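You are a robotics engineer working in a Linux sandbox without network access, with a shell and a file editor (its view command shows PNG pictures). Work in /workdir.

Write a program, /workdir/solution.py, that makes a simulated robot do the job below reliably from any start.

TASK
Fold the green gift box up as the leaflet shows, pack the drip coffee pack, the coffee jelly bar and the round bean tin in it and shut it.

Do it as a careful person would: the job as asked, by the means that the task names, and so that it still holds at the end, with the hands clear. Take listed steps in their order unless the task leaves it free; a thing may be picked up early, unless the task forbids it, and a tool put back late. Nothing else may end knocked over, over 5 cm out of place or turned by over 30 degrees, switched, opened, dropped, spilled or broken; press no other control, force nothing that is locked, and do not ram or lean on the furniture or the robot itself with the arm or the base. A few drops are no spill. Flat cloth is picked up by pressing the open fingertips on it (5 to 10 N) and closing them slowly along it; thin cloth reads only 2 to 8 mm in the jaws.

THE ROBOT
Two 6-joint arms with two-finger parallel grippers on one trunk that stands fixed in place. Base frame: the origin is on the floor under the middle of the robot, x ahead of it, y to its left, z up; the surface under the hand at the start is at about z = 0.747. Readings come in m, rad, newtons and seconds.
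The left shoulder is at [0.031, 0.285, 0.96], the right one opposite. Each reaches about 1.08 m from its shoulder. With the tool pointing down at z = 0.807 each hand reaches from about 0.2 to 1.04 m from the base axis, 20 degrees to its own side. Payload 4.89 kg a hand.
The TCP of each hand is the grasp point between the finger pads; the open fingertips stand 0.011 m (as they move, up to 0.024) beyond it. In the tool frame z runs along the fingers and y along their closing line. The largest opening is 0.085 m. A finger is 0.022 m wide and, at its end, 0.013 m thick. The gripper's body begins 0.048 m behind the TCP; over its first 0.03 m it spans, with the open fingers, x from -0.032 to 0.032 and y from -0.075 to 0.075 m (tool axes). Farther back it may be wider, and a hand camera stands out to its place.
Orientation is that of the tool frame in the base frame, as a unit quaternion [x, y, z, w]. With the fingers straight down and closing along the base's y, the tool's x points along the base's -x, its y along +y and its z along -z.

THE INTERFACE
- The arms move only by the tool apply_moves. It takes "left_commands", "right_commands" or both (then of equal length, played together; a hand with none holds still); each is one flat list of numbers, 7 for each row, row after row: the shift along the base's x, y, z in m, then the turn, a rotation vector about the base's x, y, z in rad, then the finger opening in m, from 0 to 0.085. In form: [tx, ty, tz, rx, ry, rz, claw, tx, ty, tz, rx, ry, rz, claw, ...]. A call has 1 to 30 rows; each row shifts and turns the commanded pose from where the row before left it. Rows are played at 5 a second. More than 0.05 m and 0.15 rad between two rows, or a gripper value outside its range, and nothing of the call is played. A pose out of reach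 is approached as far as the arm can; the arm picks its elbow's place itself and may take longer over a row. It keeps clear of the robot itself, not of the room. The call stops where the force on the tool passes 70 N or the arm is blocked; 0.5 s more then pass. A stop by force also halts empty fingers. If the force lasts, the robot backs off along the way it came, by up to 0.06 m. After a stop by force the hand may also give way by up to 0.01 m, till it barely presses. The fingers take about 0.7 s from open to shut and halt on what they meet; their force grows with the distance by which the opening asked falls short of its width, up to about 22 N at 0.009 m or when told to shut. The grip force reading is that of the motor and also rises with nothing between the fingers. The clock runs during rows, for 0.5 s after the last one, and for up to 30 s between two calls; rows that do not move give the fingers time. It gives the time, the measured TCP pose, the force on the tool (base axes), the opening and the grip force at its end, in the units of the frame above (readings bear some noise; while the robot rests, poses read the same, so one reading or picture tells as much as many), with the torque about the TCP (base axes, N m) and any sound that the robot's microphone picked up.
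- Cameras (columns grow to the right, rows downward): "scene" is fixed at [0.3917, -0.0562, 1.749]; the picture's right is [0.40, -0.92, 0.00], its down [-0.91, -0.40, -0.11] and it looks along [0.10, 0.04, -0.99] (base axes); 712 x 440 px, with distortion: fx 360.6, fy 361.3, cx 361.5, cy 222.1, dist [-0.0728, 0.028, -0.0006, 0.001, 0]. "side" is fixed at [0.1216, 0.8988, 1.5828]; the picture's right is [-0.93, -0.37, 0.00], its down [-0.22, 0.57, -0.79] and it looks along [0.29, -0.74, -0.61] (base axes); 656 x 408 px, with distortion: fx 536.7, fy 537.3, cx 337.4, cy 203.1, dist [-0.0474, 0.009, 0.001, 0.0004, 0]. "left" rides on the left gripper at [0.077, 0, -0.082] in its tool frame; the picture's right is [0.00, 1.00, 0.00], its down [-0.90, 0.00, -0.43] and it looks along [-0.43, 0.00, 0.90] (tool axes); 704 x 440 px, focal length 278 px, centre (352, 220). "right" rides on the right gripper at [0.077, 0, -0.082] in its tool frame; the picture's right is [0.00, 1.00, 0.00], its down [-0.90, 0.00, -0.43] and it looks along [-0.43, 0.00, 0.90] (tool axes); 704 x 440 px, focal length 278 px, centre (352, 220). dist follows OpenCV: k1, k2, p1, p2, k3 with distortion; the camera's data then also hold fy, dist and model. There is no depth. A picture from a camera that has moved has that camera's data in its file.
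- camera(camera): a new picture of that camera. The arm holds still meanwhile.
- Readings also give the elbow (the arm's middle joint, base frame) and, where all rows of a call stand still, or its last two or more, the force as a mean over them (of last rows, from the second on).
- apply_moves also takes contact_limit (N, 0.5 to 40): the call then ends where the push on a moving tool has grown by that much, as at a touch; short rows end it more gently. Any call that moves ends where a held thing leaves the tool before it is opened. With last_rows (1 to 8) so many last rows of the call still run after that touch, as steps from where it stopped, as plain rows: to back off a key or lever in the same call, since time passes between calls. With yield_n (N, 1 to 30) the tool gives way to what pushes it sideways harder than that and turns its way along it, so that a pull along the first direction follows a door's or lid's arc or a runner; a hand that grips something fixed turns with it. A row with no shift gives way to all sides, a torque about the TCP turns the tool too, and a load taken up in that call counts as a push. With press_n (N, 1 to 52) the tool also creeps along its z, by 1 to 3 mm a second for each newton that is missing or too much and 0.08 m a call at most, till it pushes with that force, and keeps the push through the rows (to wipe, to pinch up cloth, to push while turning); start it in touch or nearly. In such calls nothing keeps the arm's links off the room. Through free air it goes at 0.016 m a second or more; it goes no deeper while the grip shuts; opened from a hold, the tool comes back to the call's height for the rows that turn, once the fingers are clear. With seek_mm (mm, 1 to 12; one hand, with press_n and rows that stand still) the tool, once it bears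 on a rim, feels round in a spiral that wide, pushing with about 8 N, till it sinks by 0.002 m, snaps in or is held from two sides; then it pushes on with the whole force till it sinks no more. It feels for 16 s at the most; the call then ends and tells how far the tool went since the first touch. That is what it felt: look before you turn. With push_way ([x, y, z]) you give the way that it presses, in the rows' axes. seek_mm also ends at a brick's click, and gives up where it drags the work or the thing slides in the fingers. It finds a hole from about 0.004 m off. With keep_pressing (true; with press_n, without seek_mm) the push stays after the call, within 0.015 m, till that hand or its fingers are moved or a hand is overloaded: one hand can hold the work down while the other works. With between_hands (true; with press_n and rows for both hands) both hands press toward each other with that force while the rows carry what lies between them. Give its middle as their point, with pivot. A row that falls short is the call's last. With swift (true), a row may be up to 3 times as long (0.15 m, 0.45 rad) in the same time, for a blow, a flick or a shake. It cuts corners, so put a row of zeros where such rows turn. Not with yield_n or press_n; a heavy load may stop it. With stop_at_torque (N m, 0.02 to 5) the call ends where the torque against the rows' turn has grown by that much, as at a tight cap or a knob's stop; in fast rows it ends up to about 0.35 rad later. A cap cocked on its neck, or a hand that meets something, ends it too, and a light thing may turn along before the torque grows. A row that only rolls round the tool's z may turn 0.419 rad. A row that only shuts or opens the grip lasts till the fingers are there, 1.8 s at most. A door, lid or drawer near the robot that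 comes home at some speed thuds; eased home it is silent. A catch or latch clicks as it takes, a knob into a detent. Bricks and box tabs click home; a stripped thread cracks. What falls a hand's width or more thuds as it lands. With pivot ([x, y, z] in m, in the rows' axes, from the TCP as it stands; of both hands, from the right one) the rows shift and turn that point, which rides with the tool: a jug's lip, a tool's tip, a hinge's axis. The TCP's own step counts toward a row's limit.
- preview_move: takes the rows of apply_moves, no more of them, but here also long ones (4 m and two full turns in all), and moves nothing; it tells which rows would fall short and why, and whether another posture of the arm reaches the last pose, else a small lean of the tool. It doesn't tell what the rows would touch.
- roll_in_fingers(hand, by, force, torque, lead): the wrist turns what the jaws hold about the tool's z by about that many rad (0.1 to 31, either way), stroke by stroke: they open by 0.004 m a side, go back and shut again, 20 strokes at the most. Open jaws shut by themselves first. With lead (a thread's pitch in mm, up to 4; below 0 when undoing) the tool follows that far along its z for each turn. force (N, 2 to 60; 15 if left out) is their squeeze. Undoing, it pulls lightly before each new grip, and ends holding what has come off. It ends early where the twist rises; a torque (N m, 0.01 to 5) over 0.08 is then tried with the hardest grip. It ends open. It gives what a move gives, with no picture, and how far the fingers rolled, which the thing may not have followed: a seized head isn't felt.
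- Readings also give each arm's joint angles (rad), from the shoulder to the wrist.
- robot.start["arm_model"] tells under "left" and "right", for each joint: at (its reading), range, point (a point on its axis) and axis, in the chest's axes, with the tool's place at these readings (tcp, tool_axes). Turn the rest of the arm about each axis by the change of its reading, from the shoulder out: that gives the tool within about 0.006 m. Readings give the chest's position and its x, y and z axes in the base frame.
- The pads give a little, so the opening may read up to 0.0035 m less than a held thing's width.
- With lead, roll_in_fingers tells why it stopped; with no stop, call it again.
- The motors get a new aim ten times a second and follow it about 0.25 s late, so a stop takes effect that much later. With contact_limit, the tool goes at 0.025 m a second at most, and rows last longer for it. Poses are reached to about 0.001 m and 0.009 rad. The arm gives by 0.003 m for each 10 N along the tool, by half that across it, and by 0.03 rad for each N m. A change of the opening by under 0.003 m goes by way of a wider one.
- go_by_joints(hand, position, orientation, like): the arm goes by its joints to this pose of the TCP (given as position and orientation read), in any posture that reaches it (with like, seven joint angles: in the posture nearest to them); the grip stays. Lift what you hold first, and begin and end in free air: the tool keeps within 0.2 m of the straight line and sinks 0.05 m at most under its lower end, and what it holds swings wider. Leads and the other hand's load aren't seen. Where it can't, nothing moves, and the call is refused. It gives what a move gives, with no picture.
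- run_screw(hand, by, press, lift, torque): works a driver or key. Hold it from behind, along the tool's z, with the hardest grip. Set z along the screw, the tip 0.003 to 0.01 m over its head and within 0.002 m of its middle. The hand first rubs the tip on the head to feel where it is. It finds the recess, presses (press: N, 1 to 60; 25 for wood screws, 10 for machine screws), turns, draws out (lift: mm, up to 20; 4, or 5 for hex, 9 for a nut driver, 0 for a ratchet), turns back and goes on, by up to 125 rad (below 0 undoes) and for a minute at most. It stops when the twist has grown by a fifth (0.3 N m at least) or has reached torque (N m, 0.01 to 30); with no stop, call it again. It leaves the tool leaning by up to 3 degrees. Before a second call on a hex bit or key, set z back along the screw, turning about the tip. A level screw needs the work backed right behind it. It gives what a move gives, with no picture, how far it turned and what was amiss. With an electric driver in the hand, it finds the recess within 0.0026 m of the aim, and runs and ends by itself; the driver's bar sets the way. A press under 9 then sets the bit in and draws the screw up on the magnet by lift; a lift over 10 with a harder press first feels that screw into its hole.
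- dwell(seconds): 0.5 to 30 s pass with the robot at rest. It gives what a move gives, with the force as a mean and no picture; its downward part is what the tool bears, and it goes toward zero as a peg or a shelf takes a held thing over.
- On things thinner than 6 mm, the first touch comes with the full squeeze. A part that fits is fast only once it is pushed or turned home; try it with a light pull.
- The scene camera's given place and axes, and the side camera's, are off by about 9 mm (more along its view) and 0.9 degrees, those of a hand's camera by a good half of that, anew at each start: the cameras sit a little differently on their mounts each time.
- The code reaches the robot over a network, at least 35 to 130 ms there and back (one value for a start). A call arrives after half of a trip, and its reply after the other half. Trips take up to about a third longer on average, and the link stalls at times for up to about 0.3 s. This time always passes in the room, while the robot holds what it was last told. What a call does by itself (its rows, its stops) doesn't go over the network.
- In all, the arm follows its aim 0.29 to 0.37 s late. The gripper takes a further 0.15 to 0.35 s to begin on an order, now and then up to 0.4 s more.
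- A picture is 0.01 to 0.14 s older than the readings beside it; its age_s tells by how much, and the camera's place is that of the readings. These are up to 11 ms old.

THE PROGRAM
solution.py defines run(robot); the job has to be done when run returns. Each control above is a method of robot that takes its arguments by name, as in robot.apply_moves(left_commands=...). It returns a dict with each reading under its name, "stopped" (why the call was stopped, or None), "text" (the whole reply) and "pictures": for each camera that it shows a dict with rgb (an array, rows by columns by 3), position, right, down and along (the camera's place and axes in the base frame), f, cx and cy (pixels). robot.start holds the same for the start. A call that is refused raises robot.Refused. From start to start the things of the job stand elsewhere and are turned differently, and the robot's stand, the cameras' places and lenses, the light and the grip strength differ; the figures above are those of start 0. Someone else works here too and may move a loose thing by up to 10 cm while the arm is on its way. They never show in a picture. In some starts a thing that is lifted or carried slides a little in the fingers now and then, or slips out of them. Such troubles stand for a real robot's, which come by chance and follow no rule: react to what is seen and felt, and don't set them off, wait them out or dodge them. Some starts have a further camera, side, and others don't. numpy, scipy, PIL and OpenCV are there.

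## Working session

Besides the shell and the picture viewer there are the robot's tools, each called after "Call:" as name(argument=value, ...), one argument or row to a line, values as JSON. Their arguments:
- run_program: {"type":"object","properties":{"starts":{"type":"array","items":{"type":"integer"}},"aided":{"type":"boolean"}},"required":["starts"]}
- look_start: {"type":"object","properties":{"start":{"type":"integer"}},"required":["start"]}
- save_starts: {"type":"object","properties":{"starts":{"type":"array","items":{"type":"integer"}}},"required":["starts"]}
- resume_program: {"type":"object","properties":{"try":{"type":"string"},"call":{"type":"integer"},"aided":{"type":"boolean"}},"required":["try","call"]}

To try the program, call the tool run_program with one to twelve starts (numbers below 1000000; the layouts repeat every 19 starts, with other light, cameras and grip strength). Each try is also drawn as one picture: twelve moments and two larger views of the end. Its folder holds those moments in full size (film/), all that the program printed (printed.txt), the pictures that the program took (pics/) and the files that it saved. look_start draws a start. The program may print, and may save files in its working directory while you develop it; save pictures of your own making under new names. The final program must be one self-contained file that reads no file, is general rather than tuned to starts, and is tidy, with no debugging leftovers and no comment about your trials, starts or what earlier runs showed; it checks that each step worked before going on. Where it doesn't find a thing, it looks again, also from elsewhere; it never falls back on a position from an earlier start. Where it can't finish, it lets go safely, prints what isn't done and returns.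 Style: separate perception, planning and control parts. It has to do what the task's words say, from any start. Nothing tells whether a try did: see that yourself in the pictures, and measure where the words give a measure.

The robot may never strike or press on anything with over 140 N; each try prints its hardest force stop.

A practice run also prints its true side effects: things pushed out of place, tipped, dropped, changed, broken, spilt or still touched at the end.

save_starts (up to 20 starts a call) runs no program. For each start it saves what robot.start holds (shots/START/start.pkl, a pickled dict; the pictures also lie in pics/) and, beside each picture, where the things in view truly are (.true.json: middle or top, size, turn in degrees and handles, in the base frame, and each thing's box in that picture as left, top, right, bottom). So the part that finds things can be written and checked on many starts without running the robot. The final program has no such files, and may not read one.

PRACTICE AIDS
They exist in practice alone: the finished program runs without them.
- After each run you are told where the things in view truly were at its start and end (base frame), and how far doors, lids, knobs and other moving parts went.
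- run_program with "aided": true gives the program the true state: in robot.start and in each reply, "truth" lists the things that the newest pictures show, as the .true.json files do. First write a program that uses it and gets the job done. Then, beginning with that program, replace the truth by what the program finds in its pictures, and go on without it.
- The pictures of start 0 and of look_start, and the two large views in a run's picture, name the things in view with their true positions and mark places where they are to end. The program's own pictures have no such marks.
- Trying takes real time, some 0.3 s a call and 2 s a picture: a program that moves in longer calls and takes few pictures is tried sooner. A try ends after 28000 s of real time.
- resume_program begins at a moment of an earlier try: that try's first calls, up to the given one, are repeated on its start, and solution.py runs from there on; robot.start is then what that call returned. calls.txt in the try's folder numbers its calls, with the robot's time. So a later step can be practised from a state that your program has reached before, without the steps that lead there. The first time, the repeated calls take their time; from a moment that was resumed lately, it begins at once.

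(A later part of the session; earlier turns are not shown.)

Call:
run_program(
  starts=[114,116,118,119,122,127,128,129,131,132],
  aided=false,
)

```text
start 114: the program ran to its end; ended at 707 s after 489 calls; force stops 0; side effects: none; picture: runs/057_start114/film.png
truly, at the start (base frame, m): green gift box middle [0.391, -0.059, 0.748], turned -87.0 degrees; drip coffee pack middle [0.584, 0.166, 0.758], turned -165.0 degrees; green gift box inside top [0.395, -0.058, 0.749], turned -87.0 degrees; coffee jelly bar middle [0.552, 0.256, 0.757], turned 16.0 degrees; round bean tin middle [0.524, -0.28, 0.758], turned -25.0 degrees; green gift box right lid wing middle [0.573, -0.155, 0.748], turned to 0.0 degrees (shut 90.0, open 0.0); green gift box right back ear middle [0.484, -0.167, 0.748], turned to 0.0 degrees (shut 90.0, open 0.0); green gift box tuck flap middle [0.649, -0.044, 0.748], turned to -0.0 degrees (shut 90.0, open 0.0); leaflet middle [0.759, -0.46, 0.88], turned -90.0 degrees; green gift box lid middle [0.566, -0.049, 0.748], turned to -0.0 degrees (shut 90.0, open 0.0); green gift box left lid wing middle [0.561, 0.058, 0.748], turned to 0.0 degrees (shut 90.0, open 0.0); green gift box left back ear middle [0.471, 0.059, 0.748], turned to 0.0 degrees (shut 90.0, open 0.0); green gift box left inner wall middle [0.38, 0.132, 0.748], turned to 0.0 degrees (shut 90.0, open 0.0); green gift box back wall middle [0.479, -0.054, 0.748], turned to -0.0 degrees (shut 90.0, open 0.0); green gift box right inner wall middle [0.402, -0.249, 0.748], turned to 0.0 degrees (shut 90.0, open 0.0); green gift box right wall top middle [0.4, -0.216, 0.748], turned to 0.0 degrees (shut 90.0, open 0.0)
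truly, at the end (base frame, m): green gift box middle [0.542, 0.066, 0.748], turned -93.0 degrees; drip coffee pack middle [0.546, 0.117, 0.76], turned 177.0 degrees; green gift box inside top [0.546, 0.066, 0.749], turned -93.0 degrees; coffee jelly bar middle [0.534, 0.007, 0.759], turned -8.0 degrees; round bean tin middle [0.541, 0.056, 0.76], turned -30.0 degrees; green gift box right wall top middle [0.537, -0.023, 0.812], turned to 88.9 degrees (shut 90.0, open 0.0); green gift box left wall top middle [0.546, 0.155, 0.812], turned to 88.3 degrees (shut 90.0, open 0.0); green gift box right lid wing middle [0.536, -0.017, 0.79], turned to 89.0 degrees (shut 90.0, open 0.0); green gift box left lid wing middle [0.544, 0.149, 0.79], turned to 89.0 degrees (shut 90.0, open 0.0); green gift box right outer wall middle [0.537, -0.025, 0.78], turned to 89.6 degrees (shut 90.0, open 0.0); green gift box left outer wall middle [0.546, 0.157, 0.78], turned to 89.6 degrees (shut 90.0, open 0.0); green gift box right inner wall middle [0.537, -0.02, 0.781], turned to 90.5 degrees (shut 90.0, open 0.0); green gift box left inner wall middle [0.546, 0.152, 0.781], turned to 91.0 degrees (shut 90.0, open 0.0); green gift box right back ear middle [0.568, -0.024, 0.778], turned to 89.5 degrees (shut 90.0, open 0.0); green gift box left front ear middle [0.515, 0.156, 0.778], turned to 89.5 degrees (shut 90.0, open 0.0); green gift box right front ear middle [0.506, -0.021, 0.778], turned to 89.5 degrees (shut 90.0, open 0.0)
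truly, parts that move: green gift box right lid wing turns from 90 (shut) to 0 (open) degrees: 0 at the start, -8.9 to 93.3 on the way, 89 at the end; green gift box right back ear turns from 90 (shut) to 0 (open) degrees: 0 at the start, 0 to 140.5 on the way, 89.5 at the end; green gift box tuck flap turns from 90 (shut) to 0 (open) degrees: -0 at the start, -0 to 138.1 on the way, 92 at the end; green gift box lid turns from 90 (shut) to 0 (open) degrees: -0 at the start, -7.6 to 87.6 on the way, 87.6 at the end; green gift box left lid wing turns from 90 (shut) to 0 (open) degrees: 0 at the start, 0 to 94.7 on the way, 89 at the end; green gift box left back ear turns from 90 (shut) to 0 (open) degrees: 0 at the start, 0 to 139.4 on the way, 89.5 at the end; green gift box left inner wall turns from 90 (shut) to 0 (open) degrees: 0 at the start, 0 to 96 on the way, 91 at the end; green gift box back wall turns from 90 (shut) to 0 (open) degrees: -0 at the start, -0.1 to 90.6 on the way, 90.5 at the end
The box is folded, packed and shut.

start 116: the program ran to its end; ended at 718 s after 470 calls; force stops 0; side effects: none; picture: runs/057_start116/film.png
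truly, at the start (base frame, m): green gift box middle [0.577, 0.059, 0.748], turned -86.0 degrees; drip coffee pack middle [0.732, 0.291, 0.758], turned 34.0 degrees; green gift box inside top [0.581, 0.059, 0.749], turned -86.0 degrees; coffee jelly bar middle [0.576, 0.313, 0.758], turned 148.0 degrees; round bean tin middle [0.676, -0.263, 0.758], turned 147.0 degrees; green gift box right inner wall middle [0.591, -0.132, 0.748], turned to -0.0 degrees (shut 90.0, open 0.0); green gift box right wall top middle [0.589, -0.098, 0.748], turned to -0.0 degrees (shut 90.0, open 0.0); green gift box right outer wall middle [0.586, -0.064, 0.748], turned to -0.0 degrees (shut 90.0, open 0.0); green gift box right back ear middle [0.671, -0.047, 0.748], turned to 0.0 degrees (shut 90.0, open 0.0); green gift box right front ear middle [0.499, -0.061, 0.748], turned to -0.0 degrees (shut 90.0, open 0.0); green gift box left inner wall middle [0.562, 0.249, 0.748], turned to -0.0 degrees (shut 90.0, open 0.0); green gift box right lid wing middle [0.76, -0.034, 0.748], turned to 0.0 degrees (shut 90.0, open 0.0); green gift box left wall top middle [0.565, 0.216, 0.748], turned to -0.0 degrees (shut 90.0, open 0.0); green gift box back wall middle [0.664, 0.066, 0.748], turned to 0.0 degrees (shut 90.0, open 0.0); green gift box front wall middle [0.489, 0.052, 0.748], turned to -0.0 degrees (shut 90.0, open 0.0); green gift box left outer wall middle [0.567, 0.181, 0.748], turned to -0.0 degrees (shut 90.0, open 0.0)
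truly, at the end (base frame, m): green gift box middle [0.591, 0.065, 0.748], turned -92.0 degrees; drip coffee pack middle [0.593, 0.114, 0.76], turned -1.0 degrees; green gift box inside top [0.595, 0.065, 0.749], turned -92.0 degrees; coffee jelly bar middle [0.586, 0.006, 0.759], turned 177.0 degrees; round bean tin middle [0.592, 0.054, 0.76], turned 146.0 degrees; green gift box left wall top middle [0.594, 0.154, 0.812], turned to 88.4 degrees (shut 90.0, open 0.0); green gift box right wall top middle [0.589, -0.024, 0.812], turned to 87.8 degrees (shut 90.0, open 0.0); green gift box left lid wing middle [0.594, 0.148, 0.789], turned to 89.0 degrees (shut 90.0, open 0.0); green gift box right lid wing middle [0.589, -0.018, 0.789], turned to 89.0 degrees (shut 90.0, open 0.0); green gift box left outer wall middle [0.594, 0.156, 0.78], turned to 89.6 degrees (shut 90.0, open 0.0); green gift box right outer wall middle [0.589, -0.026, 0.78], turned to 89.6 degrees (shut 90.0, open 0.0); green gift box left inner wall middle [0.594, 0.151, 0.781], turned to 91.0 degrees (shut 90.0, open 0.0); green gift box left front ear middle [0.562, 0.154, 0.779], turned to 89.5 degrees (shut 90.0, open 0.0); green gift box right inner wall middle [0.589, -0.021, 0.781], turned to 91.5 degrees (shut 90.0, open 0.0); green gift box right back ear middle [0.62, -0.025, 0.779], turned to 89.5 degrees (shut 90.0, open 0.0); green gift box left back ear middle [0.625, 0.152, 0.779], turned to 89.5 degrees (shut 90.0, open 0.0)
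truly, parts that move: green gift box right inner wall turns from 90 (shut) to 0 (open) degrees: -0 at the start, -0 to 92.3 on the way, 91.5 at the end; green gift box right wall top turns from 90 (shut) to 0 (open) degrees: -0 at the start, -0.2 to 102.4 on the way, 87.8 at the end; green gift box right outer wall turns from 90 (shut) to 0 (open) degrees: -0 at the start, -0.4 to 91.9 on the way, 89.6 at the end; green gift box right back ear turns from 90 (shut) to 0 (open) degrees: 0 at the start, 0 to 141.2 on the way, 89.5 at the end; green gift box right front ear turns from 90 (shut) to 0 (open) degrees: -0 at the start, -0 to 136.9 on the way, 89.5 at the end; green gift box left inner wall turns from 90 (shut) to 0 (open) degrees: -0 at the start, -0 to 92 on the way, 91 at the end; green gift box right lid wing turns from 90 (shut) to 0 (open) degrees: 0 at the start, -8.3 to 93 on the way, 89 at the end; green gift box left wall top turns from 90 (shut) to 0 (open) degrees: -0 at the start, -0 to 103.1 on the way, 88.4 at the end
The box is folded, packed and shut.

start 118: the program ran to its end; ended at 720 s after 480 calls; force stops 0; side effects: none; picture: runs/057_start118/film.png
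truly, at the start (base frame, m): green gift box middle [0.591, 0.075, 0.748], turned -53.0 degrees; drip coffee pack middle [0.657, 0.33, 0.759], turned -118.0 degrees; green gift box inside top [0.594, 0.078, 0.749], turned -53.0 degrees; coffee jelly bar middle [0.762, 0.303, 0.759], turned -56.0 degrees; round bean tin middle [0.691, -0.338, 0.758], turned 154.0 degrees; green gift box right front ear middle [0.589, -0.067, 0.748], turned to -0.0 degrees (shut 90.0, open 0.0); green gift box front wall middle [0.52, 0.023, 0.748], turned to -0.0 degrees (shut 90.0, open 0.0); green gift box right outer wall middle [0.664, -0.023, 0.748], turned to -0.0 degrees (shut 90.0, open 0.0); green gift box right wall top middle [0.685, -0.051, 0.748], turned to -0.0 degrees (shut 90.0, open 0.0); green gift box right inner wall middle [0.705, -0.078, 0.748], turned to -0.0 degrees (shut 90.0, open 0.0); green gift box left inner wall middle [0.476, 0.228, 0.748], turned to -0.0 degrees (shut 90.0, open 0.0); green gift box left wall top middle [0.496, 0.201, 0.748], turned to -0.0 degrees (shut 90.0, open 0.0); green gift box left back ear middle [0.592, 0.218, 0.748], turned to 0.0 degrees (shut 90.0, open 0.0); green gift box left lid wing middle [0.668, 0.266, 0.748], turned to -0.0 degrees (shut 90.0, open 0.0); green gift box left outer wall middle [0.517, 0.174, 0.748], turned to 0.0 degrees (shut 90.0, open 0.0); green gift box right back ear middle [0.727, 0.036, 0.748], turned to -0.0 degrees (shut 90.0, open 0.0)
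truly, at the end (base frame, m): green gift box middle [0.582, 0.07, 0.748], turned -93.0 degrees; drip coffee pack middle [0.581, 0.123, 0.76], turned 176.0 degrees; green gift box inside top [0.586, 0.069, 0.749], turned -93.0 degrees; coffee jelly bar middle [0.575, 0.015, 0.759], turned -2.0 degrees; round bean tin middle [0.578, 0.063, 0.76], turned 149.0 degrees; green gift box right wall top middle [0.578, -0.019, 0.812], turned to 89.0 degrees (shut 90.0, open 0.0); green gift box left wall top middle [0.586, 0.158, 0.812], turned to 88.9 degrees (shut 90.0, open 0.0); green gift box right lid wing middle [0.58, -0.013, 0.788], turned to 89.0 degrees (shut 90.0, open 0.0); green gift box right outer wall middle [0.578, -0.021, 0.78], turned to 89.6 degrees (shut 90.0, open 0.0); green gift box left lid wing middle [0.588, 0.152, 0.788], turned to 89.0 degrees (shut 90.0, open 0.0); green gift box right inner wall middle [0.578, -0.016, 0.781], turned to 90.3 degrees (shut 90.0, open 0.0); green gift box left outer wall middle [0.586, 0.161, 0.78], turned to 89.6 degrees (shut 90.0, open 0.0); green gift box right back ear middle [0.61, -0.02, 0.779], turned to 89.5 degrees (shut 90.0, open 0.0); green gift box left inner wall middle [0.586, 0.155, 0.781], turned to 90.5 degrees (shut 90.0, open 0.0); green gift box right front ear middle [0.546, -0.017, 0.779], turned to 89.5 degrees (shut 90.0, open 0.0); green gift box left front ear middle [0.554, 0.16, 0.779], turned to 89.5 degrees (shut 90.0, open 0.0)
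truly, parts that move: green gift box right front ear turns from 90 (shut) to 0 (open) degrees: -0 at the start, -0 to 134.8 on the way, 89.5 at the end; green gift box front wall turns from 90 (shut) to 0 (open) degrees: -0 at the start, -25.2 to 136.7 on the way, 88.7 at the end; green gift box right outer wall turns from 90 (shut) to 0 (open) degrees: -0 at the start, -0.5 to 90.4 on the way, 89.6 at the end; green gift box right wall top turns from 90 (shut) to 0 (open) degrees: -0 at the start, -0 to 97.6 on the way, 89 at the end; green gift box right inner wall turns from 90 (shut) to 0 (open) degrees: -0 at the start, -0 to 105 on the way, 90.3 at the end; green gift box left inner wall turns from 90 (shut) to 0 (open) degrees: -0 at the start, -0 to 106 on the way, 90.5 at the end; green gift box left wall top turns from 90 (shut) to 0 (open) degrees: -0 at the start, -0.2 to 102.5 on the way, 88.9 at the end; green gift box left back ear turns from 90 (shut) to 0 (open) degrees: 0 at the start, 0 to 138.5 on the way, 89.5 at the end
The box is folded, packed and shut.

start 119: the program ran to its end; ended at 720 s after 431 calls; force stops 0; side effects: none; picture: runs/057_start119/film.png
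truly, at the start (base frame, m): green gift box middle [0.719, 0.025, 0.748], turned 125.0 degrees; drip coffee pack middle [0.633, 0.453, 0.758], turned 66.0 degrees; green gift box inside top [0.715, 0.022, 0.749], turned 125.0 degrees; coffee jelly bar middle [0.96, 0.32, 0.757], turned -126.0 degrees; round bean tin middle [0.655, -0.379, 0.758], turned 170.0 degrees; green gift box tuck flap middle [0.508, -0.125, 0.748], turned to -0.0 degrees (shut 90.0, open 0.0); green gift box lid middle [0.576, -0.077, 0.748], turned to -0.0 degrees (shut 90.0, open 0.0); green gift box left lid wing middle [0.637, -0.164, 0.748], turned to 0.0 degrees (shut 90.0, open 0.0); green gift box right lid wing middle [0.514, 0.01, 0.748], turned to 0.0 degrees (shut 90.0, open 0.0); green gift box back wall middle [0.647, -0.026, 0.748], turned to -0.0 degrees (shut 90.0, open 0.0); green gift box left back ear middle [0.714, -0.118, 0.748], turned to 0.0 degrees (shut 90.0, open 0.0); green gift box right back ear middle [0.583, 0.067, 0.748], turned to 0.0 degrees (shut 90.0, open 0.0); green gift box right inner wall middle [0.608, 0.18, 0.748], turned to 0.0 degrees (shut 90.0, open 0.0); green gift box right wall top middle [0.628, 0.153, 0.748], turned to 0.0 degrees (shut 90.0, open 0.0); green gift box left outer wall middle [0.79, -0.076, 0.748], turned to -0.0 degrees (shut 90.0, open 0.0); green gift box right outer wall middle [0.648, 0.125, 0.748], turned to -0.0 degrees (shut 90.0, open 0.0)
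truly, at the end (base frame, m): green gift box middle [0.622, 0.081, 0.748], turned -92.0 degrees; drip coffee pack middle [0.619, 0.134, 0.76], turned -2.0 degrees; green gift box inside top [0.626, 0.081, 0.749], turned -92.0 degrees; coffee jelly bar middle [0.618, 0.024, 0.759], turned 177.0 degrees; round bean tin middle [0.626, 0.074, 0.76], turned 168.0 degrees; green gift box left wall top middle [0.625, 0.17, 0.812], turned to 88.5 degrees (shut 90.0, open 0.0); green gift box right wall top middle [0.62, -0.008, 0.812], turned to 88.8 degrees (shut 90.0, open 0.0); green gift box left lid wing middle [0.623, 0.164, 0.79], turned to 89.0 degrees (shut 90.0, open 0.0); green gift box right lid wing middle [0.619, -0.002, 0.79], turned to 89.0 degrees (shut 90.0, open 0.0); green gift box left outer wall middle [0.625, 0.172, 0.78], turned to 89.6 degrees (shut 90.0, open 0.0); green gift box right outer wall middle [0.62, -0.01, 0.78], turned to 89.6 degrees (shut 90.0, open 0.0); green gift box left inner wall middle [0.625, 0.167, 0.781], turned to 90.8 degrees (shut 90.0, open 0.0); green gift box right inner wall middle [0.62, -0.005, 0.781], turned to 90.6 degrees (shut 90.0, open 0.0); green gift box left front ear middle [0.593, 0.171, 0.779], turned to 89.5 degrees (shut 90.0, open 0.0); green gift box right back ear middle [0.651, -0.008, 0.778], turned to 89.5 degrees (shut 90.0, open 0.0); green gift box left back ear middle [0.656, 0.169, 0.778], turned to 89.5 degrees (shut 90.0, open 0.0)
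truly, parts that move: green gift box tuck flap turns from 90 (shut) to 0 (open) degrees: -0 at the start, -0 to 140.1 on the way, 92 at the end; green gift box lid turns from 90 (shut) to 0 (open) degrees: -0 at the start, -5.1 to 87.4 on the way, 87.4 at the end; green gift box left lid wing turns from 90 (shut) to 0 (open) degrees: 0 at the start, 0 to 95.1 on the way, 89 at the end; green gift box right lid wing turns from 90 (shut) to 0 (open) degrees: 0 at the start, -9.6 to 93.4 on the way, 89 at the end; green gift box back wall turns from 90 (shut) to 0 (open) degrees: -0 at the start, -0 to 134.2 on the way, 90.7 at the end; green gift box left back ear turns from 90 (shut) to 0 (open) degrees: 0 at the start, 0 to 139.7 on the way, 89.5 at the end; green gift box right back ear turns from 90 (shut) to 0 (open) degrees: 0 at the start, 0 to 139.4 on the way, 89.5 at the end; green gift box right inner wall turns from 90 (shut) to 0 (open) degrees: 0 at the start, 0 to 99.3 on the way, 90.6 at the end
The box is folded, packed and shut.

start 122: the program ran to its end; ended at 780 s after 503 calls; force stops 0; side effects: none; picture: runs/057_start122/film.png
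truly, at the start (base frame, m): green gift box middle [0.707, 0.159, 0.748], turned -61.0 degrees; drip coffee pack middle [0.71, 0.468, 0.758], turned -36.0 degrees; green gift box inside top [0.71, 0.161, 0.749], turned -61.0 degrees; coffee jelly bar middle [0.882, 0.33, 0.759], turned -61.0 degrees; round bean tin middle [0.702, -0.23, 0.758], turned -28.0 degrees; green gift box right front ear middle [0.687, 0.018, 0.748], turned to -0.0 degrees (shut 90.0, open 0.0); green gift box front wall middle [0.63, 0.116, 0.748], turned to 0.0 degrees (shut 90.0, open 0.0); green gift box left inner wall middle [0.613, 0.326, 0.748], turned to -0.0 degrees (shut 90.0, open 0.0); green gift box left wall top middle [0.63, 0.296, 0.748], turned to -0.0 degrees (shut 90.0, open 0.0); green gift box right outer wall middle [0.767, 0.052, 0.748], turned to -0.0 degrees (shut 90.0, open 0.0); green gift box right wall top middle [0.784, 0.022, 0.748], turned to -0.0 degrees (shut 90.0, open 0.0); green gift box right inner wall middle [0.8, -0.007, 0.748], turned to -0.0 degrees (shut 90.0, open 0.0); green gift box left outer wall middle [0.646, 0.267, 0.748], turned to 0.0 degrees (shut 90.0, open 0.0); green gift box left front ear middle [0.576, 0.216, 0.748], turned to 0.0 degrees (shut 90.0, open 0.0); green gift box left back ear middle [0.726, 0.3, 0.748], turned to 0.0 degrees (shut 90.0, open 0.0); green gift box right back ear middle [0.838, 0.103, 0.748], turned to -0.0 degrees (shut 90.0, open 0.0)
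truly, at the end (base frame, m): green gift box middle [0.593, 0.066, 0.748], turned -92.0 degrees; drip coffee pack middle [0.591, 0.117, 0.76], turned -2.0 degrees; green gift box inside top [0.597, 0.066, 0.749], turned -92.0 degrees; coffee jelly bar middle [0.592, 0.005, 0.759], turned 0.0 degrees; green gift box left wall top middle [0.596, 0.154, 0.812], turned to 88.7 degrees (shut 90.0, open 0.0); green gift box right wall top middle [0.591, -0.023, 0.812], turned to 87.8 degrees (shut 90.0, open 0.0); green gift box left lid wing middle [0.597, 0.149, 0.788], turned to 89.0 degrees (shut 90.0, open 0.0); green gift box left outer wall middle [0.596, 0.157, 0.78], turned to 89.6 degrees (shut 90.0, open 0.0); green gift box right lid wing middle [0.592, -0.017, 0.788], turned to 89.0 degrees (shut 90.0, open 0.0); green gift box left inner wall middle [0.596, 0.152, 0.781], turned to 90.7 degrees (shut 90.0, open 0.0); green gift box right outer wall middle [0.59, -0.025, 0.78], turned to 89.6 degrees (shut 90.0, open 0.0); green gift box left front ear middle [0.564, 0.155, 0.779], turned to 89.5 degrees (shut 90.0, open 0.0); green gift box left back ear middle [0.628, 0.153, 0.779], turned to 89.5 degrees (shut 90.0, open 0.0); green gift box right inner wall middle [0.591, -0.02, 0.781], turned to 91.5 degrees (shut 90.0, open 0.0); green gift box right back ear middle [0.622, -0.024, 0.779], turned to 89.5 degrees (shut 90.0, open 0.0); green gift box right front ear middle [0.559, -0.022, 0.779], turned to 89.5 degrees (shut 90.0, open 0.0)
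truly, parts that move: green gift box right front ear turns from 90 (shut) to 0 (open) degrees: -0 at the start, -0 to 140 on the way, 89.5 at the end; green gift box front wall turns from 90 (shut) to 0 (open) degrees: 0 at the start, -24.2 to 135.6 on the way, 88.8 at the end; green gift box left inner wall turns from 90 (shut) to 0 (open) degrees: -0 at the start, -0 to 98.8 on the way, 90.7 at the end; green gift box left wall top turns from 90 (shut) to 0 (open) degrees: -0 at the start, -0 to 103 on the way, 88.7 at the end; green gift box right outer wall turns from 90 (shut) to 0 (open) degrees: -0 at the start, -0.4 to 92.9 on the way, 89.6 at the end; green gift box right wall top turns from 90 (shut) to 0 (open) degrees: -0 at the start, -0 to 102.9 on the way, 87.8 at the end; green gift box right inner wall turns from 90 (shut) to 0 (open) degrees: -0 at the start, -0 to 92.2 on the way, 91.5 at the end; green gift box left outer wall turns from 90 (shut) to 0 (open) degrees: 0 at the start, -0.4 to 93.6 on the way, 89.6 at the end
Trouble: the round bean tin is not in the fingers.
The box is folded, packed and shut.

start 127: the program ran to its end; ended at 735 s after 483 calls; force stops 0; side effects: none; picture: runs/057_start127/film.png
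truly, at the start (base frame, m): green gift box middle [0.715, 0.079, 0.748], turned -129.0 degrees; drip coffee pack middle [0.646, 0.267, 0.758], turned -55.0 degrees; green gift box inside top [0.718, 0.076, 0.749], turned -129.0 degrees; coffee jelly bar middle [0.861, 0.333, 0.757], turned -118.0 degrees; round bean tin middle [0.728, -0.373, 0.758], turned -95.0 degrees; green gift box left front ear middle [0.718, 0.221, 0.748], turned to -0.0 degrees (shut 90.0, open 0.0); green gift box front wall middle [0.646, 0.133, 0.748], turned to 0.0 degrees (shut 90.0, open 0.0); green gift box right inner wall middle [0.596, -0.071, 0.748], turned to 0.0 degrees (shut 90.0, open 0.0); green gift box right front ear middle [0.577, 0.044, 0.748], turned to -0.0 degrees (shut 90.0, open 0.0); green gift box right wall top middle [0.617, -0.045, 0.748], turned to 0.0 degrees (shut 90.0, open 0.0); green gift box right outer wall middle [0.638, -0.018, 0.748], turned to -0.0 degrees (shut 90.0, open 0.0); green gift box right back ear middle [0.712, -0.064, 0.748], turned to 0.0 degrees (shut 90.0, open 0.0); green gift box left outer wall middle [0.791, 0.175, 0.748], turned to -0.0 degrees (shut 90.0, open 0.0); green gift box left wall top middle [0.813, 0.202, 0.748], turned to 0.0 degrees (shut 90.0, open 0.0); green gift box left inner wall middle [0.834, 0.228, 0.748], turned to 0.0 degrees (shut 90.0, open 0.0); green gift box right lid wing middle [0.786, -0.114, 0.748], turned to 0.0 degrees (shut 90.0, open 0.0)
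truly, at the end (base frame, m): green gift box middle [0.65, 0.065, 0.748], turned -92.0 degrees; drip coffee pack middle [0.651, 0.117, 0.76], turned -2.0 degrees; coffee jelly bar middle [0.648, 0.007, 0.759], turned 177.0 degrees; round bean tin middle [0.647, 0.058, 0.76], turned -101.0 degrees; green gift box left wall top middle [0.653, 0.154, 0.812], turned to 87.4 degrees (shut 90.0, open 0.0); green gift box right wall top middle [0.647, -0.024, 0.812], turned to 89.0 degrees (shut 90.0, open 0.0); green gift box left lid wing middle [0.652, 0.148, 0.789], turned to 89.0 degrees (shut 90.0, open 0.0); green gift box right lid wing middle [0.646, -0.018, 0.789], turned to 89.0 degrees (shut 90.0, open 0.0); green gift box left outer wall middle [0.653, 0.156, 0.78], turned to 89.6 degrees (shut 90.0, open 0.0); green gift box right outer wall middle [0.647, -0.026, 0.78], turned to 89.6 degrees (shut 90.0, open 0.0); green gift box left inner wall middle [0.653, 0.151, 0.781], turned to 91.9 degrees (shut 90.0, open 0.0); green gift box right inner wall middle [0.647, -0.021, 0.781], turned to 90.4 degrees (shut 90.0, open 0.0); green gift box left front ear middle [0.621, 0.155, 0.779], turned to 89.5 degrees (shut 90.0, open 0.0); green gift box right back ear middle [0.678, -0.025, 0.778], turned to 89.5 degrees (shut 90.0, open 0.0); green gift box right front ear middle [0.615, -0.023, 0.779], turned to 89.5 degrees (shut 90.0, open 0.0); green gift box lid middle [0.65, 0.065, 0.813], turned to 88.4 degrees (shut 90.0, open 0.0)
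truly, parts that move: green gift box left front ear turns from 90 (shut) to 0 (open) degrees: -0 at the start, -0 to 134.3 on the way, 89.5 at the end; green gift box front wall turns from 90 (shut) to 0 (open) degrees: 0 at the start, -25 to 136.8 on the way, 88.9 at the end; green gift box right inner wall turns from 90 (shut) to 0 (open) degrees: 0 at the start, 0 to 93.3 on the way, 90.4 at the end; green gift box right front ear turns from 90 (shut) to 0 (open) degrees: -0 at the start, -0 to 133.5 on the way, 89.5 at the end; green gift box right wall top turns from 90 (shut) to 0 (open) degrees: 0 at the start, -0.3 to 103.2 on the way, 89 at the end; green gift box right outer wall turns from 90 (shut) to 0 (open) degrees: -0 at the start, -0.5 to 90.7 on the way, 89.6 at the end; green gift box right back ear turns from 90 (shut) to 0 (open) degrees: 0 at the start, 0 to 139.8 on the way, 89.5 at the end; green gift box left outer wall turns from 90 (shut) to 0 (open) degrees: -0 at the start, -0.5 to 91 on the way, 89.6 at the end
The box is folded, packed and shut.

start 128: the program ran to its end; ended at 729 s after 492 calls; force stops 0; side effects: none; picture: runs/057_start128/film.png
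truly, at the start (base frame, m): green gift box middle [0.748, -0.01, 0.748], turned -36.0 degrees; drip coffee pack middle [0.669, 0.207, 0.758], turned 22.0 degrees; green gift box inside top [0.75, -0.007, 0.749], turned -36.0 degrees; coffee jelly bar middle [0.822, 0.326, 0.757], turned -119.0 degrees; round bean tin middle [0.707, -0.296, 0.758], turned -104.0 degrees; green gift box left lid wing middle [0.765, 0.194, 0.748], turned to 0.0 degrees (shut 90.0, open 0.0); green gift box left back ear middle [0.707, 0.126, 0.748], turned to 0.0 degrees (shut 90.0, open 0.0); green gift box tuck flap middle [0.9, 0.198, 0.748], turned to -0.0 degrees (shut 90.0, open 0.0); green gift box right front ear middle [0.788, -0.147, 0.748], turned to -0.0 degrees (shut 90.0, open 0.0); green gift box front wall middle [0.696, -0.081, 0.748], turned to 0.0 degrees (shut 90.0, open 0.0); green gift box left inner wall middle [0.593, 0.102, 0.748], turned to -0.0 degrees (shut 90.0, open 0.0); green gift box lid middle [0.851, 0.131, 0.748], turned to -0.0 degrees (shut 90.0, open 0.0); green gift box left wall top middle [0.621, 0.082, 0.748], turned to -0.0 degrees (shut 90.0, open 0.0); green gift box left outer wall middle [0.648, 0.062, 0.748], turned to -0.0 degrees (shut 90.0, open 0.0); green gift box left front ear middle [0.605, -0.013, 0.748], turned to -0.0 degrees (shut 90.0, open 0.0); green gift box back wall middle [0.8, 0.061, 0.748], turned to -0.0 degrees (shut 90.0, open 0.0)
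truly, at the end (base frame, m): green gift box middle [0.633, 0.07, 0.748], turned -91.0 degrees; drip coffee pack middle [0.637, 0.12, 0.76], turned -1.0 degrees; green gift box inside top [0.637, 0.069, 0.749], turned -91.0 degrees; coffee jelly bar middle [0.632, 0.01, 0.759], turned 180.0 degrees; round bean tin middle [0.631, 0.061, 0.76], turned -105.0 degrees; green gift box left wall top middle [0.635, 0.158, 0.812], turned to 87.4 degrees (shut 90.0, open 0.0); green gift box right wall top middle [0.632, -0.019, 0.812], turned to 87.4 degrees (shut 90.0, open 0.0); green gift box left lid wing middle [0.634, 0.152, 0.789], turned to 89.0 degrees (shut 90.0, open 0.0); green gift box right lid wing middle [0.631, -0.013, 0.789], turned to 89.0 degrees (shut 90.0, open 0.0); green gift box left outer wall middle [0.635, 0.161, 0.78], turned to 89.6 degrees (shut 90.0, open 0.0); green gift box right outer wall middle [0.632, -0.021, 0.78], turned to 89.6 degrees (shut 90.0, open 0.0); green gift box left inner wall middle [0.635, 0.155, 0.781], turned to 91.9 degrees (shut 90.0, open 0.0); green gift box right inner wall middle [0.632, -0.016, 0.781], turned to 92.0 degrees (shut 90.0, open 0.0); green gift box left front ear middle [0.603, 0.159, 0.779], turned to 89.5 degrees (shut 90.0, open 0.0); green gift box right back ear middle [0.663, -0.02, 0.778], turned to 89.5 degrees (shut 90.0, open 0.0); green gift box right front ear middle [0.6, -0.018, 0.779], turned to 89.5 degrees (shut 90.0, open 0.0)
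truly, parts that move: green gift box left lid wing turns from 90 (shut) to 0 (open) degrees: 0 at the start, 0 to 94.4 on the way, 89 at the end; green gift box left back ear turns from 90 (shut) to 0 (open) degrees: 0 at the start, 0 to 136 on the way, 89.5 at the end; green gift box tuck flap turns from 90 (shut) to 0 (open) degrees: -0 at the start, -0 to 138.7 on the way, 91.1 at the end; green gift box right front ear turns from 90 (shut) to 0 (open) degrees: -0 at the start, -0 to 140.7 on the way, 89.5 at the end; green gift box front wall turns from 90 (shut) to 0 (open) degrees: 0 at the start, -24.4 to 136.1 on the way, 88.7 at the end; green gift box left inner wall turns from 90 (shut) to 0 (open) degrees: -0 at the start, -0 to 93.4 on the way, 91.9 at the end; green gift box lid turns from 90 (shut) to 0 (open) degrees: -0 at the start, -6.9 to 88.3 on the way, 88.3 at the end; green gift box left wall top turns from 90 (shut) to 0 (open) degrees: -0 at the start, -0.3 to 103.6 on the way, 87.4 at the end
Trouble: stopped in row 9 (left hand): the held thing left the tool.
The box is folded, packed and shut.

start 129: the program ran to its end; ended at 739 s after 469 calls; force stops 0; side effects: none; picture: runs/057_start129/film.png
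truly, at the start (base frame, m): green gift box middle [0.583, 0.046, 0.748], turned -78.0 degrees; drip coffee pack middle [0.548, 0.461, 0.758], turned -125.0 degrees; green gift box inside top [0.587, 0.047, 0.749], turned -78.0 degrees; coffee jelly bar middle [0.465, 0.262, 0.757], turned -102.0 degrees; round bean tin middle [0.531, -0.242, 0.758], turned 24.0 degrees; green gift box right front ear middle [0.521, -0.082, 0.748], turned to -0.0 degrees (shut 90.0, open 0.0); green gift box right inner wall middle [0.622, -0.141, 0.748], turned to 0.0 degrees (shut 90.0, open 0.0); green gift box right wall top middle [0.615, -0.108, 0.748], turned to 0.0 degrees (shut 90.0, open 0.0); green gift box right outer wall middle [0.608, -0.074, 0.748], turned to -0.0 degrees (shut 90.0, open 0.0); green gift box left inner wall middle [0.544, 0.233, 0.748], turned to 0.0 degrees (shut 90.0, open 0.0); green gift box right back ear middle [0.691, -0.047, 0.748], turned to 0.0 degrees (shut 90.0, open 0.0); green gift box front wall middle [0.497, 0.028, 0.748], turned to 0.0 degrees (shut 90.0, open 0.0); green gift box left wall top middle [0.551, 0.2, 0.748], turned to 0.0 degrees (shut 90.0, open 0.0); green gift box left outer wall middle [0.558, 0.167, 0.748], turned to -0.0 degrees (shut 90.0, open 0.0); green gift box left back ear middle [0.645, 0.175, 0.748], turned to 0.0 degrees (shut 90.0, open 0.0); green gift box back wall middle [0.669, 0.064, 0.748], turned to -0.0 degrees (shut 90.0, open 0.0)
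truly, at the end (base frame, m): green gift box middle [0.549, 0.063, 0.748], turned -92.0 degrees; drip coffee pack middle [0.551, 0.113, 0.76], turned 179.0 degrees; green gift box inside top [0.553, 0.063, 0.749], turned -92.0 degrees; coffee jelly bar middle [0.545, 0.003, 0.759], turned 176.0 degrees; round bean tin middle [0.547, 0.053, 0.76], turned 25.0 degrees; green gift box left wall top middle [0.552, 0.152, 0.812], turned to 88.4 degrees (shut 90.0, open 0.0); green gift box right wall top middle [0.546, -0.026, 0.812], turned to 88.3 degrees (shut 90.0, open 0.0); green gift box left lid wing middle [0.552, 0.146, 0.788], turned to 89.0 degrees (shut 90.0, open 0.0); green gift box right lid wing middle [0.547, -0.02, 0.788], turned to 89.0 degrees (shut 90.0, open 0.0); green gift box left outer wall middle [0.552, 0.154, 0.78], turned to 89.6 degrees (shut 90.0, open 0.0); green gift box right outer wall middle [0.546, -0.028, 0.78], turned to 89.6 degrees (shut 90.0, open 0.0); green gift box left inner wall middle [0.552, 0.149, 0.781], turned to 91.0 degrees (shut 90.0, open 0.0); green gift box right inner wall middle [0.546, -0.023, 0.781], turned to 91.1 degrees (shut 90.0, open 0.0); green gift box left front ear middle [0.52, 0.153, 0.779], turned to 89.5 degrees (shut 90.0, open 0.0); green gift box right back ear middle [0.578, -0.026, 0.779], turned to 89.5 degrees (shut 90.0, open 0.0); green gift box right front ear middle [0.514, -0.024, 0.779], turned to 89.5 degrees (shut 90.0, open 0.0)
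truly, parts that move: green gift box right front ear turns from 90 (shut) to 0 (open) degrees: -0 at the start, -0 to 135.8 on the way, 89.5 at the end; green gift box right inner wall turns from 90 (shut) to 0 (open) degrees: 0 at the start, 0 to 104.7 on the way, 91.1 at the end; green gift box right wall top turns from 90 (shut) to 0 (open) degrees: 0 at the start, 0 to 96.6 on the way, 88.3 at the end; green gift box right outer wall turns from 90 (shut) to 0 (open) degrees: -0 at the start, -0 to 92 on the way, 89.6 at the end; green gift box left inner wall turns from 90 (shut) to 0 (open) degrees: 0 at the start, 0 to 98.9 on the way, 91 at the end; green gift box right back ear turns from 90 (shut) to 0 (open) degrees: 0 at the start, 0 to 141.7 on the way, 89.5 at the end; green gift box front wall turns from 90 (shut) to 0 (open) degrees: 0 at the start, -25.6 to 136.7 on the way, 88.8 at the end; green gift box left wall top turns from 90 (shut) to 0 (open) degrees: 0 at the start, -0.1 to 101.7 on the way, 88.4 at the end
The box is folded, packed and shut.

start 131: the program ran to its end; ended at 769 s after 491 calls; force stops 0; side effects: none; picture: runs/057_start131/film.png
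truly, at the start (base frame, m): green gift box middle [0.613, 0.08, 0.748], turned -75.0 degrees; drip coffee pack middle [0.589, 0.318, 0.76], turned -12.0 degrees; green gift box inside top [0.617, 0.081, 0.749], turned -75.0 degrees; coffee jelly bar middle [0.783, 0.147, 0.759], turned -175.0 degrees; round bean tin middle [0.597, -0.225, 0.758], turned 21.0 degrees; green gift box right inner wall middle [0.663, -0.105, 0.748], turned to -0.0 degrees (shut 90.0, open 0.0); green gift box right wall top middle [0.654, -0.072, 0.748], turned to -0.0 degrees (shut 90.0, open 0.0); green gift box right front ear middle [0.559, -0.052, 0.748], turned to -0.0 degrees (shut 90.0, open 0.0); green gift box left inner wall middle [0.563, 0.264, 0.748], turned to -0.0 degrees (shut 90.0, open 0.0); green gift box right outer wall middle [0.645, -0.039, 0.748], turned to -0.0 degrees (shut 90.0, open 0.0); green gift box left back ear middle [0.667, 0.212, 0.748], turned to 0.0 degrees (shut 90.0, open 0.0); green gift box left wall top middle [0.572, 0.232, 0.748], turned to -0.0 degrees (shut 90.0, open 0.0); green gift box left lid wing middle [0.755, 0.228, 0.748], turned to 0.0 degrees (shut 90.0, open 0.0); green gift box left outer wall middle [0.581, 0.199, 0.748], turned to 0.0 degrees (shut 90.0, open 0.0); green gift box right back ear middle [0.726, -0.007, 0.748], turned to 0.0 degrees (shut 90.0, open 0.0); green gift box front wall middle [0.528, 0.057, 0.748], turned to -0.0 degrees (shut 90.0, open 0.0)
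truly, at the end (base frame, m): green gift box middle [0.572, 0.067, 0.748], turned -91.0 degrees; drip coffee pack middle [0.572, 0.122, 0.76], turned -3.0 degrees; green gift box inside top [0.576, 0.067, 0.749], turned -91.0 degrees; coffee jelly bar middle [0.568, 0.009, 0.759], turned 175.0 degrees; round bean tin middle [0.571, 0.058, 0.76], turned 18.0 degrees; green gift box left wall top middle [0.574, 0.156, 0.812], turned to 88.8 degrees (shut 90.0, open 0.0); green gift box right wall top middle [0.57, -0.022, 0.812], turned to 87.8 degrees (shut 90.0, open 0.0); green gift box left lid wing middle [0.575, 0.15, 0.788], turned to 89.0 degrees (shut 90.0, open 0.0); green gift box left outer wall middle [0.574, 0.158, 0.78], turned to 89.6 degrees (shut 90.0, open 0.0); green gift box right lid wing middle [0.571, -0.016, 0.788], turned to 89.0 degrees (shut 90.0, open 0.0); green gift box left inner wall middle [0.574, 0.153, 0.781], turned to 90.6 degrees (shut 90.0, open 0.0); green gift box right outer wall middle [0.57, -0.024, 0.78], turned to 89.6 degrees (shut 90.0, open 0.0); green gift box left front ear middle [0.542, 0.157, 0.779], turned to 89.5 degrees (shut 90.0, open 0.0); green gift box left back ear middle [0.605, 0.155, 0.779], turned to 89.5 degrees (shut 90.0, open 0.0); green gift box right inner wall middle [0.57, -0.019, 0.781], turned to 91.5 degrees (shut 90.0, open 0.0); green gift box right back ear middle [0.602, -0.022, 0.779], turned to 89.5 degrees (shut 90.0, open 0.0)
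truly, parts that move: green gift box right inner wall turns from 90 (shut) to 0 (open) degrees: -0 at the start, -0 to 92.5 on the way, 91.5 at the end; green gift box right wall top turns from 90 (shut) to 0 (open) degrees: -0 at the start, -0.4 to 103.6 on the way, 87.8 at the end; green gift box right front ear turns from 90 (shut) to 0 (open) degrees: -0 at the start, -0 to 136 on the way, 89.5 at the end; green gift box left inner wall turns from 90 (shut) to 0 (open) degrees: -0 at the start, -0 to 96.4 on the way, 90.6 at the end; green gift box right outer wall turns from 90 (shut) to 0 (open) degrees: -0 at the start, -0.4 to 90.4 on the way, 89.6 at the end; green gift box left back ear turns from 90 (shut) to 0 (open) degrees: 0 at the start, 0 to 139.1 on the way, 89.5 at the end; green gift box left wall top turns from 90 (shut) to 0 (open) degrees: -0 at the start, -0.1 to 102.7 on the way, 88.8 at the end; green gift box left lid wing turns from 90 (shut) to 0 (open) degrees: 0 at the start, 0 to 95.1 on the way, 89 at the end
The box is folded, packed and shut.

start 132: the program ran to its end; ended at 743 s after 519 calls; force stops 0; side effects: none; picture: runs/057_start132/film.png
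truly, at the start (base frame, m): green gift box middle [0.549, 0.041, 0.748], turned -150.0 degrees; drip coffee pack middle [0.638, 0.278, 0.758], turned 162.0 degrees; green gift box inside top [0.551, 0.038, 0.749], turned -150.0 degrees; coffee jelly bar middle [0.491, 0.367, 0.757], turned 136.0 degrees; round bean tin middle [0.599, -0.309, 0.758], turned 116.0 degrees; green gift box tuck flap middle [0.68, -0.181, 0.748], turned to -0.0 degrees (shut 90.0, open 0.0); green gift box lid middle [0.637, -0.109, 0.748], turned to -0.0 degrees (shut 90.0, open 0.0); green gift box right lid wing middle [0.546, -0.164, 0.748], turned to 0.0 degrees (shut 90.0, open 0.0); green gift box left lid wing middle [0.73, -0.056, 0.748], turned to 0.0 degrees (shut 90.0, open 0.0); green gift box back wall middle [0.593, -0.034, 0.748], turned to -0.0 degrees (shut 90.0, open 0.0); green gift box right back ear middle [0.495, -0.09, 0.748], turned to 0.0 degrees (shut 90.0, open 0.0); green gift box left back ear middle [0.69, 0.024, 0.748], turned to 0.0 degrees (shut 90.0, open 0.0); green gift box left front ear middle [0.602, 0.173, 0.748], turned to -0.0 degrees (shut 90.0, open 0.0); green gift box right outer wall middle [0.443, -0.021, 0.748], turned to -0.0 degrees (shut 90.0, open 0.0); green gift box left outer wall middle [0.655, 0.104, 0.748], turned to -0.0 degrees (shut 90.0, open 0.0); green gift box left inner wall middle [0.713, 0.138, 0.748], turned to 0.0 degrees (shut 90.0, open 0.0)
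truly, at the end (base frame, m): green gift box middle [0.539, 0.069, 0.748], turned -93.0 degrees; drip coffee pack middle [0.542, 0.12, 0.76], turned 176.0 degrees; green gift box inside top [0.543, 0.069, 0.749], turned -93.0 degrees; coffee jelly bar middle [0.533, 0.01, 0.759], turned 176.0 degrees; round bean tin middle [0.538, 0.06, 0.76], turned 114.0 degrees; green gift box left wall top middle [0.544, 0.158, 0.812], turned to 88.3 degrees (shut 90.0, open 0.0); green gift box right wall top middle [0.535, -0.02, 0.812], turned to 88.1 degrees (shut 90.0, open 0.0); green gift box left lid wing middle [0.543, 0.152, 0.789], turned to 89.0 degrees (shut 90.0, open 0.0); green gift box right lid wing middle [0.534, -0.014, 0.789], turned to 89.0 degrees (shut 90.0, open 0.0); green gift box left outer wall middle [0.544, 0.16, 0.78], turned to 89.6 degrees (shut 90.0, open 0.0); green gift box right outer wall middle [0.535, -0.022, 0.78], turned to 89.6 degrees (shut 90.0, open 0.0); green gift box left inner wall middle [0.543, 0.155, 0.781], turned to 91.0 degrees (shut 90.0, open 0.0); green gift box right inner wall middle [0.535, -0.017, 0.781], turned to 91.2 degrees (shut 90.0, open 0.0); green gift box left front ear middle [0.512, 0.159, 0.779], turned to 89.5 degrees (shut 90.0, open 0.0); green gift box right back ear middle [0.566, -0.021, 0.778], turned to 89.5 degrees (shut 90.0, open 0.0); green gift box right front ear middle [0.503, -0.018, 0.779], turned to 89.5 degrees (shut 90.0, open 0.0)
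truly, parts that move: green gift box tuck flap turns from 90 (shut) to 0 (open) degrees: -0 at the start, -0 to 138.1 on the way, 91.1 at the end; green gift box lid turns from 90 (shut) to 0 (open) degrees: -0 at the start, -7.4 to 88.3 on the way, 88.3 at the end; green gift box right lid wing turns from 90 (shut) to 0 (open) degrees: 0 at the start, -8.2 to 93.4 on the way, 89 at the end; green gift box left lid wing turns from 90 (shut) to 0 (open) degrees: 0 at the start, 0 to 94.4 on the way, 89 at the end; green gift box back wall turns from 90 (shut) to 0 (open) degrees: -0 at the start, -0.1 to 90.2 on the way, 90.2 at the end; green gift box right back ear turns from 90 (shut) to 0 (open) degrees: 0 at the start, 0 to 141.6 on the way, 89.5 at the end; green gift box left back ear turns from 90 (shut) to 0 (open) degrees: 0 at the start, 0 to 137.9 on the way, 89.5 at the end; green gift box left front ear turns from 90 (shut) to 0 (open) degrees: -0 at the start, -0 to 135.8 on the way, 89.5 at the end
Trouble: the left wall did not stay up.
Trouble: the round bean tin is not in the fingers.
The box is folded, packed and shut.
```

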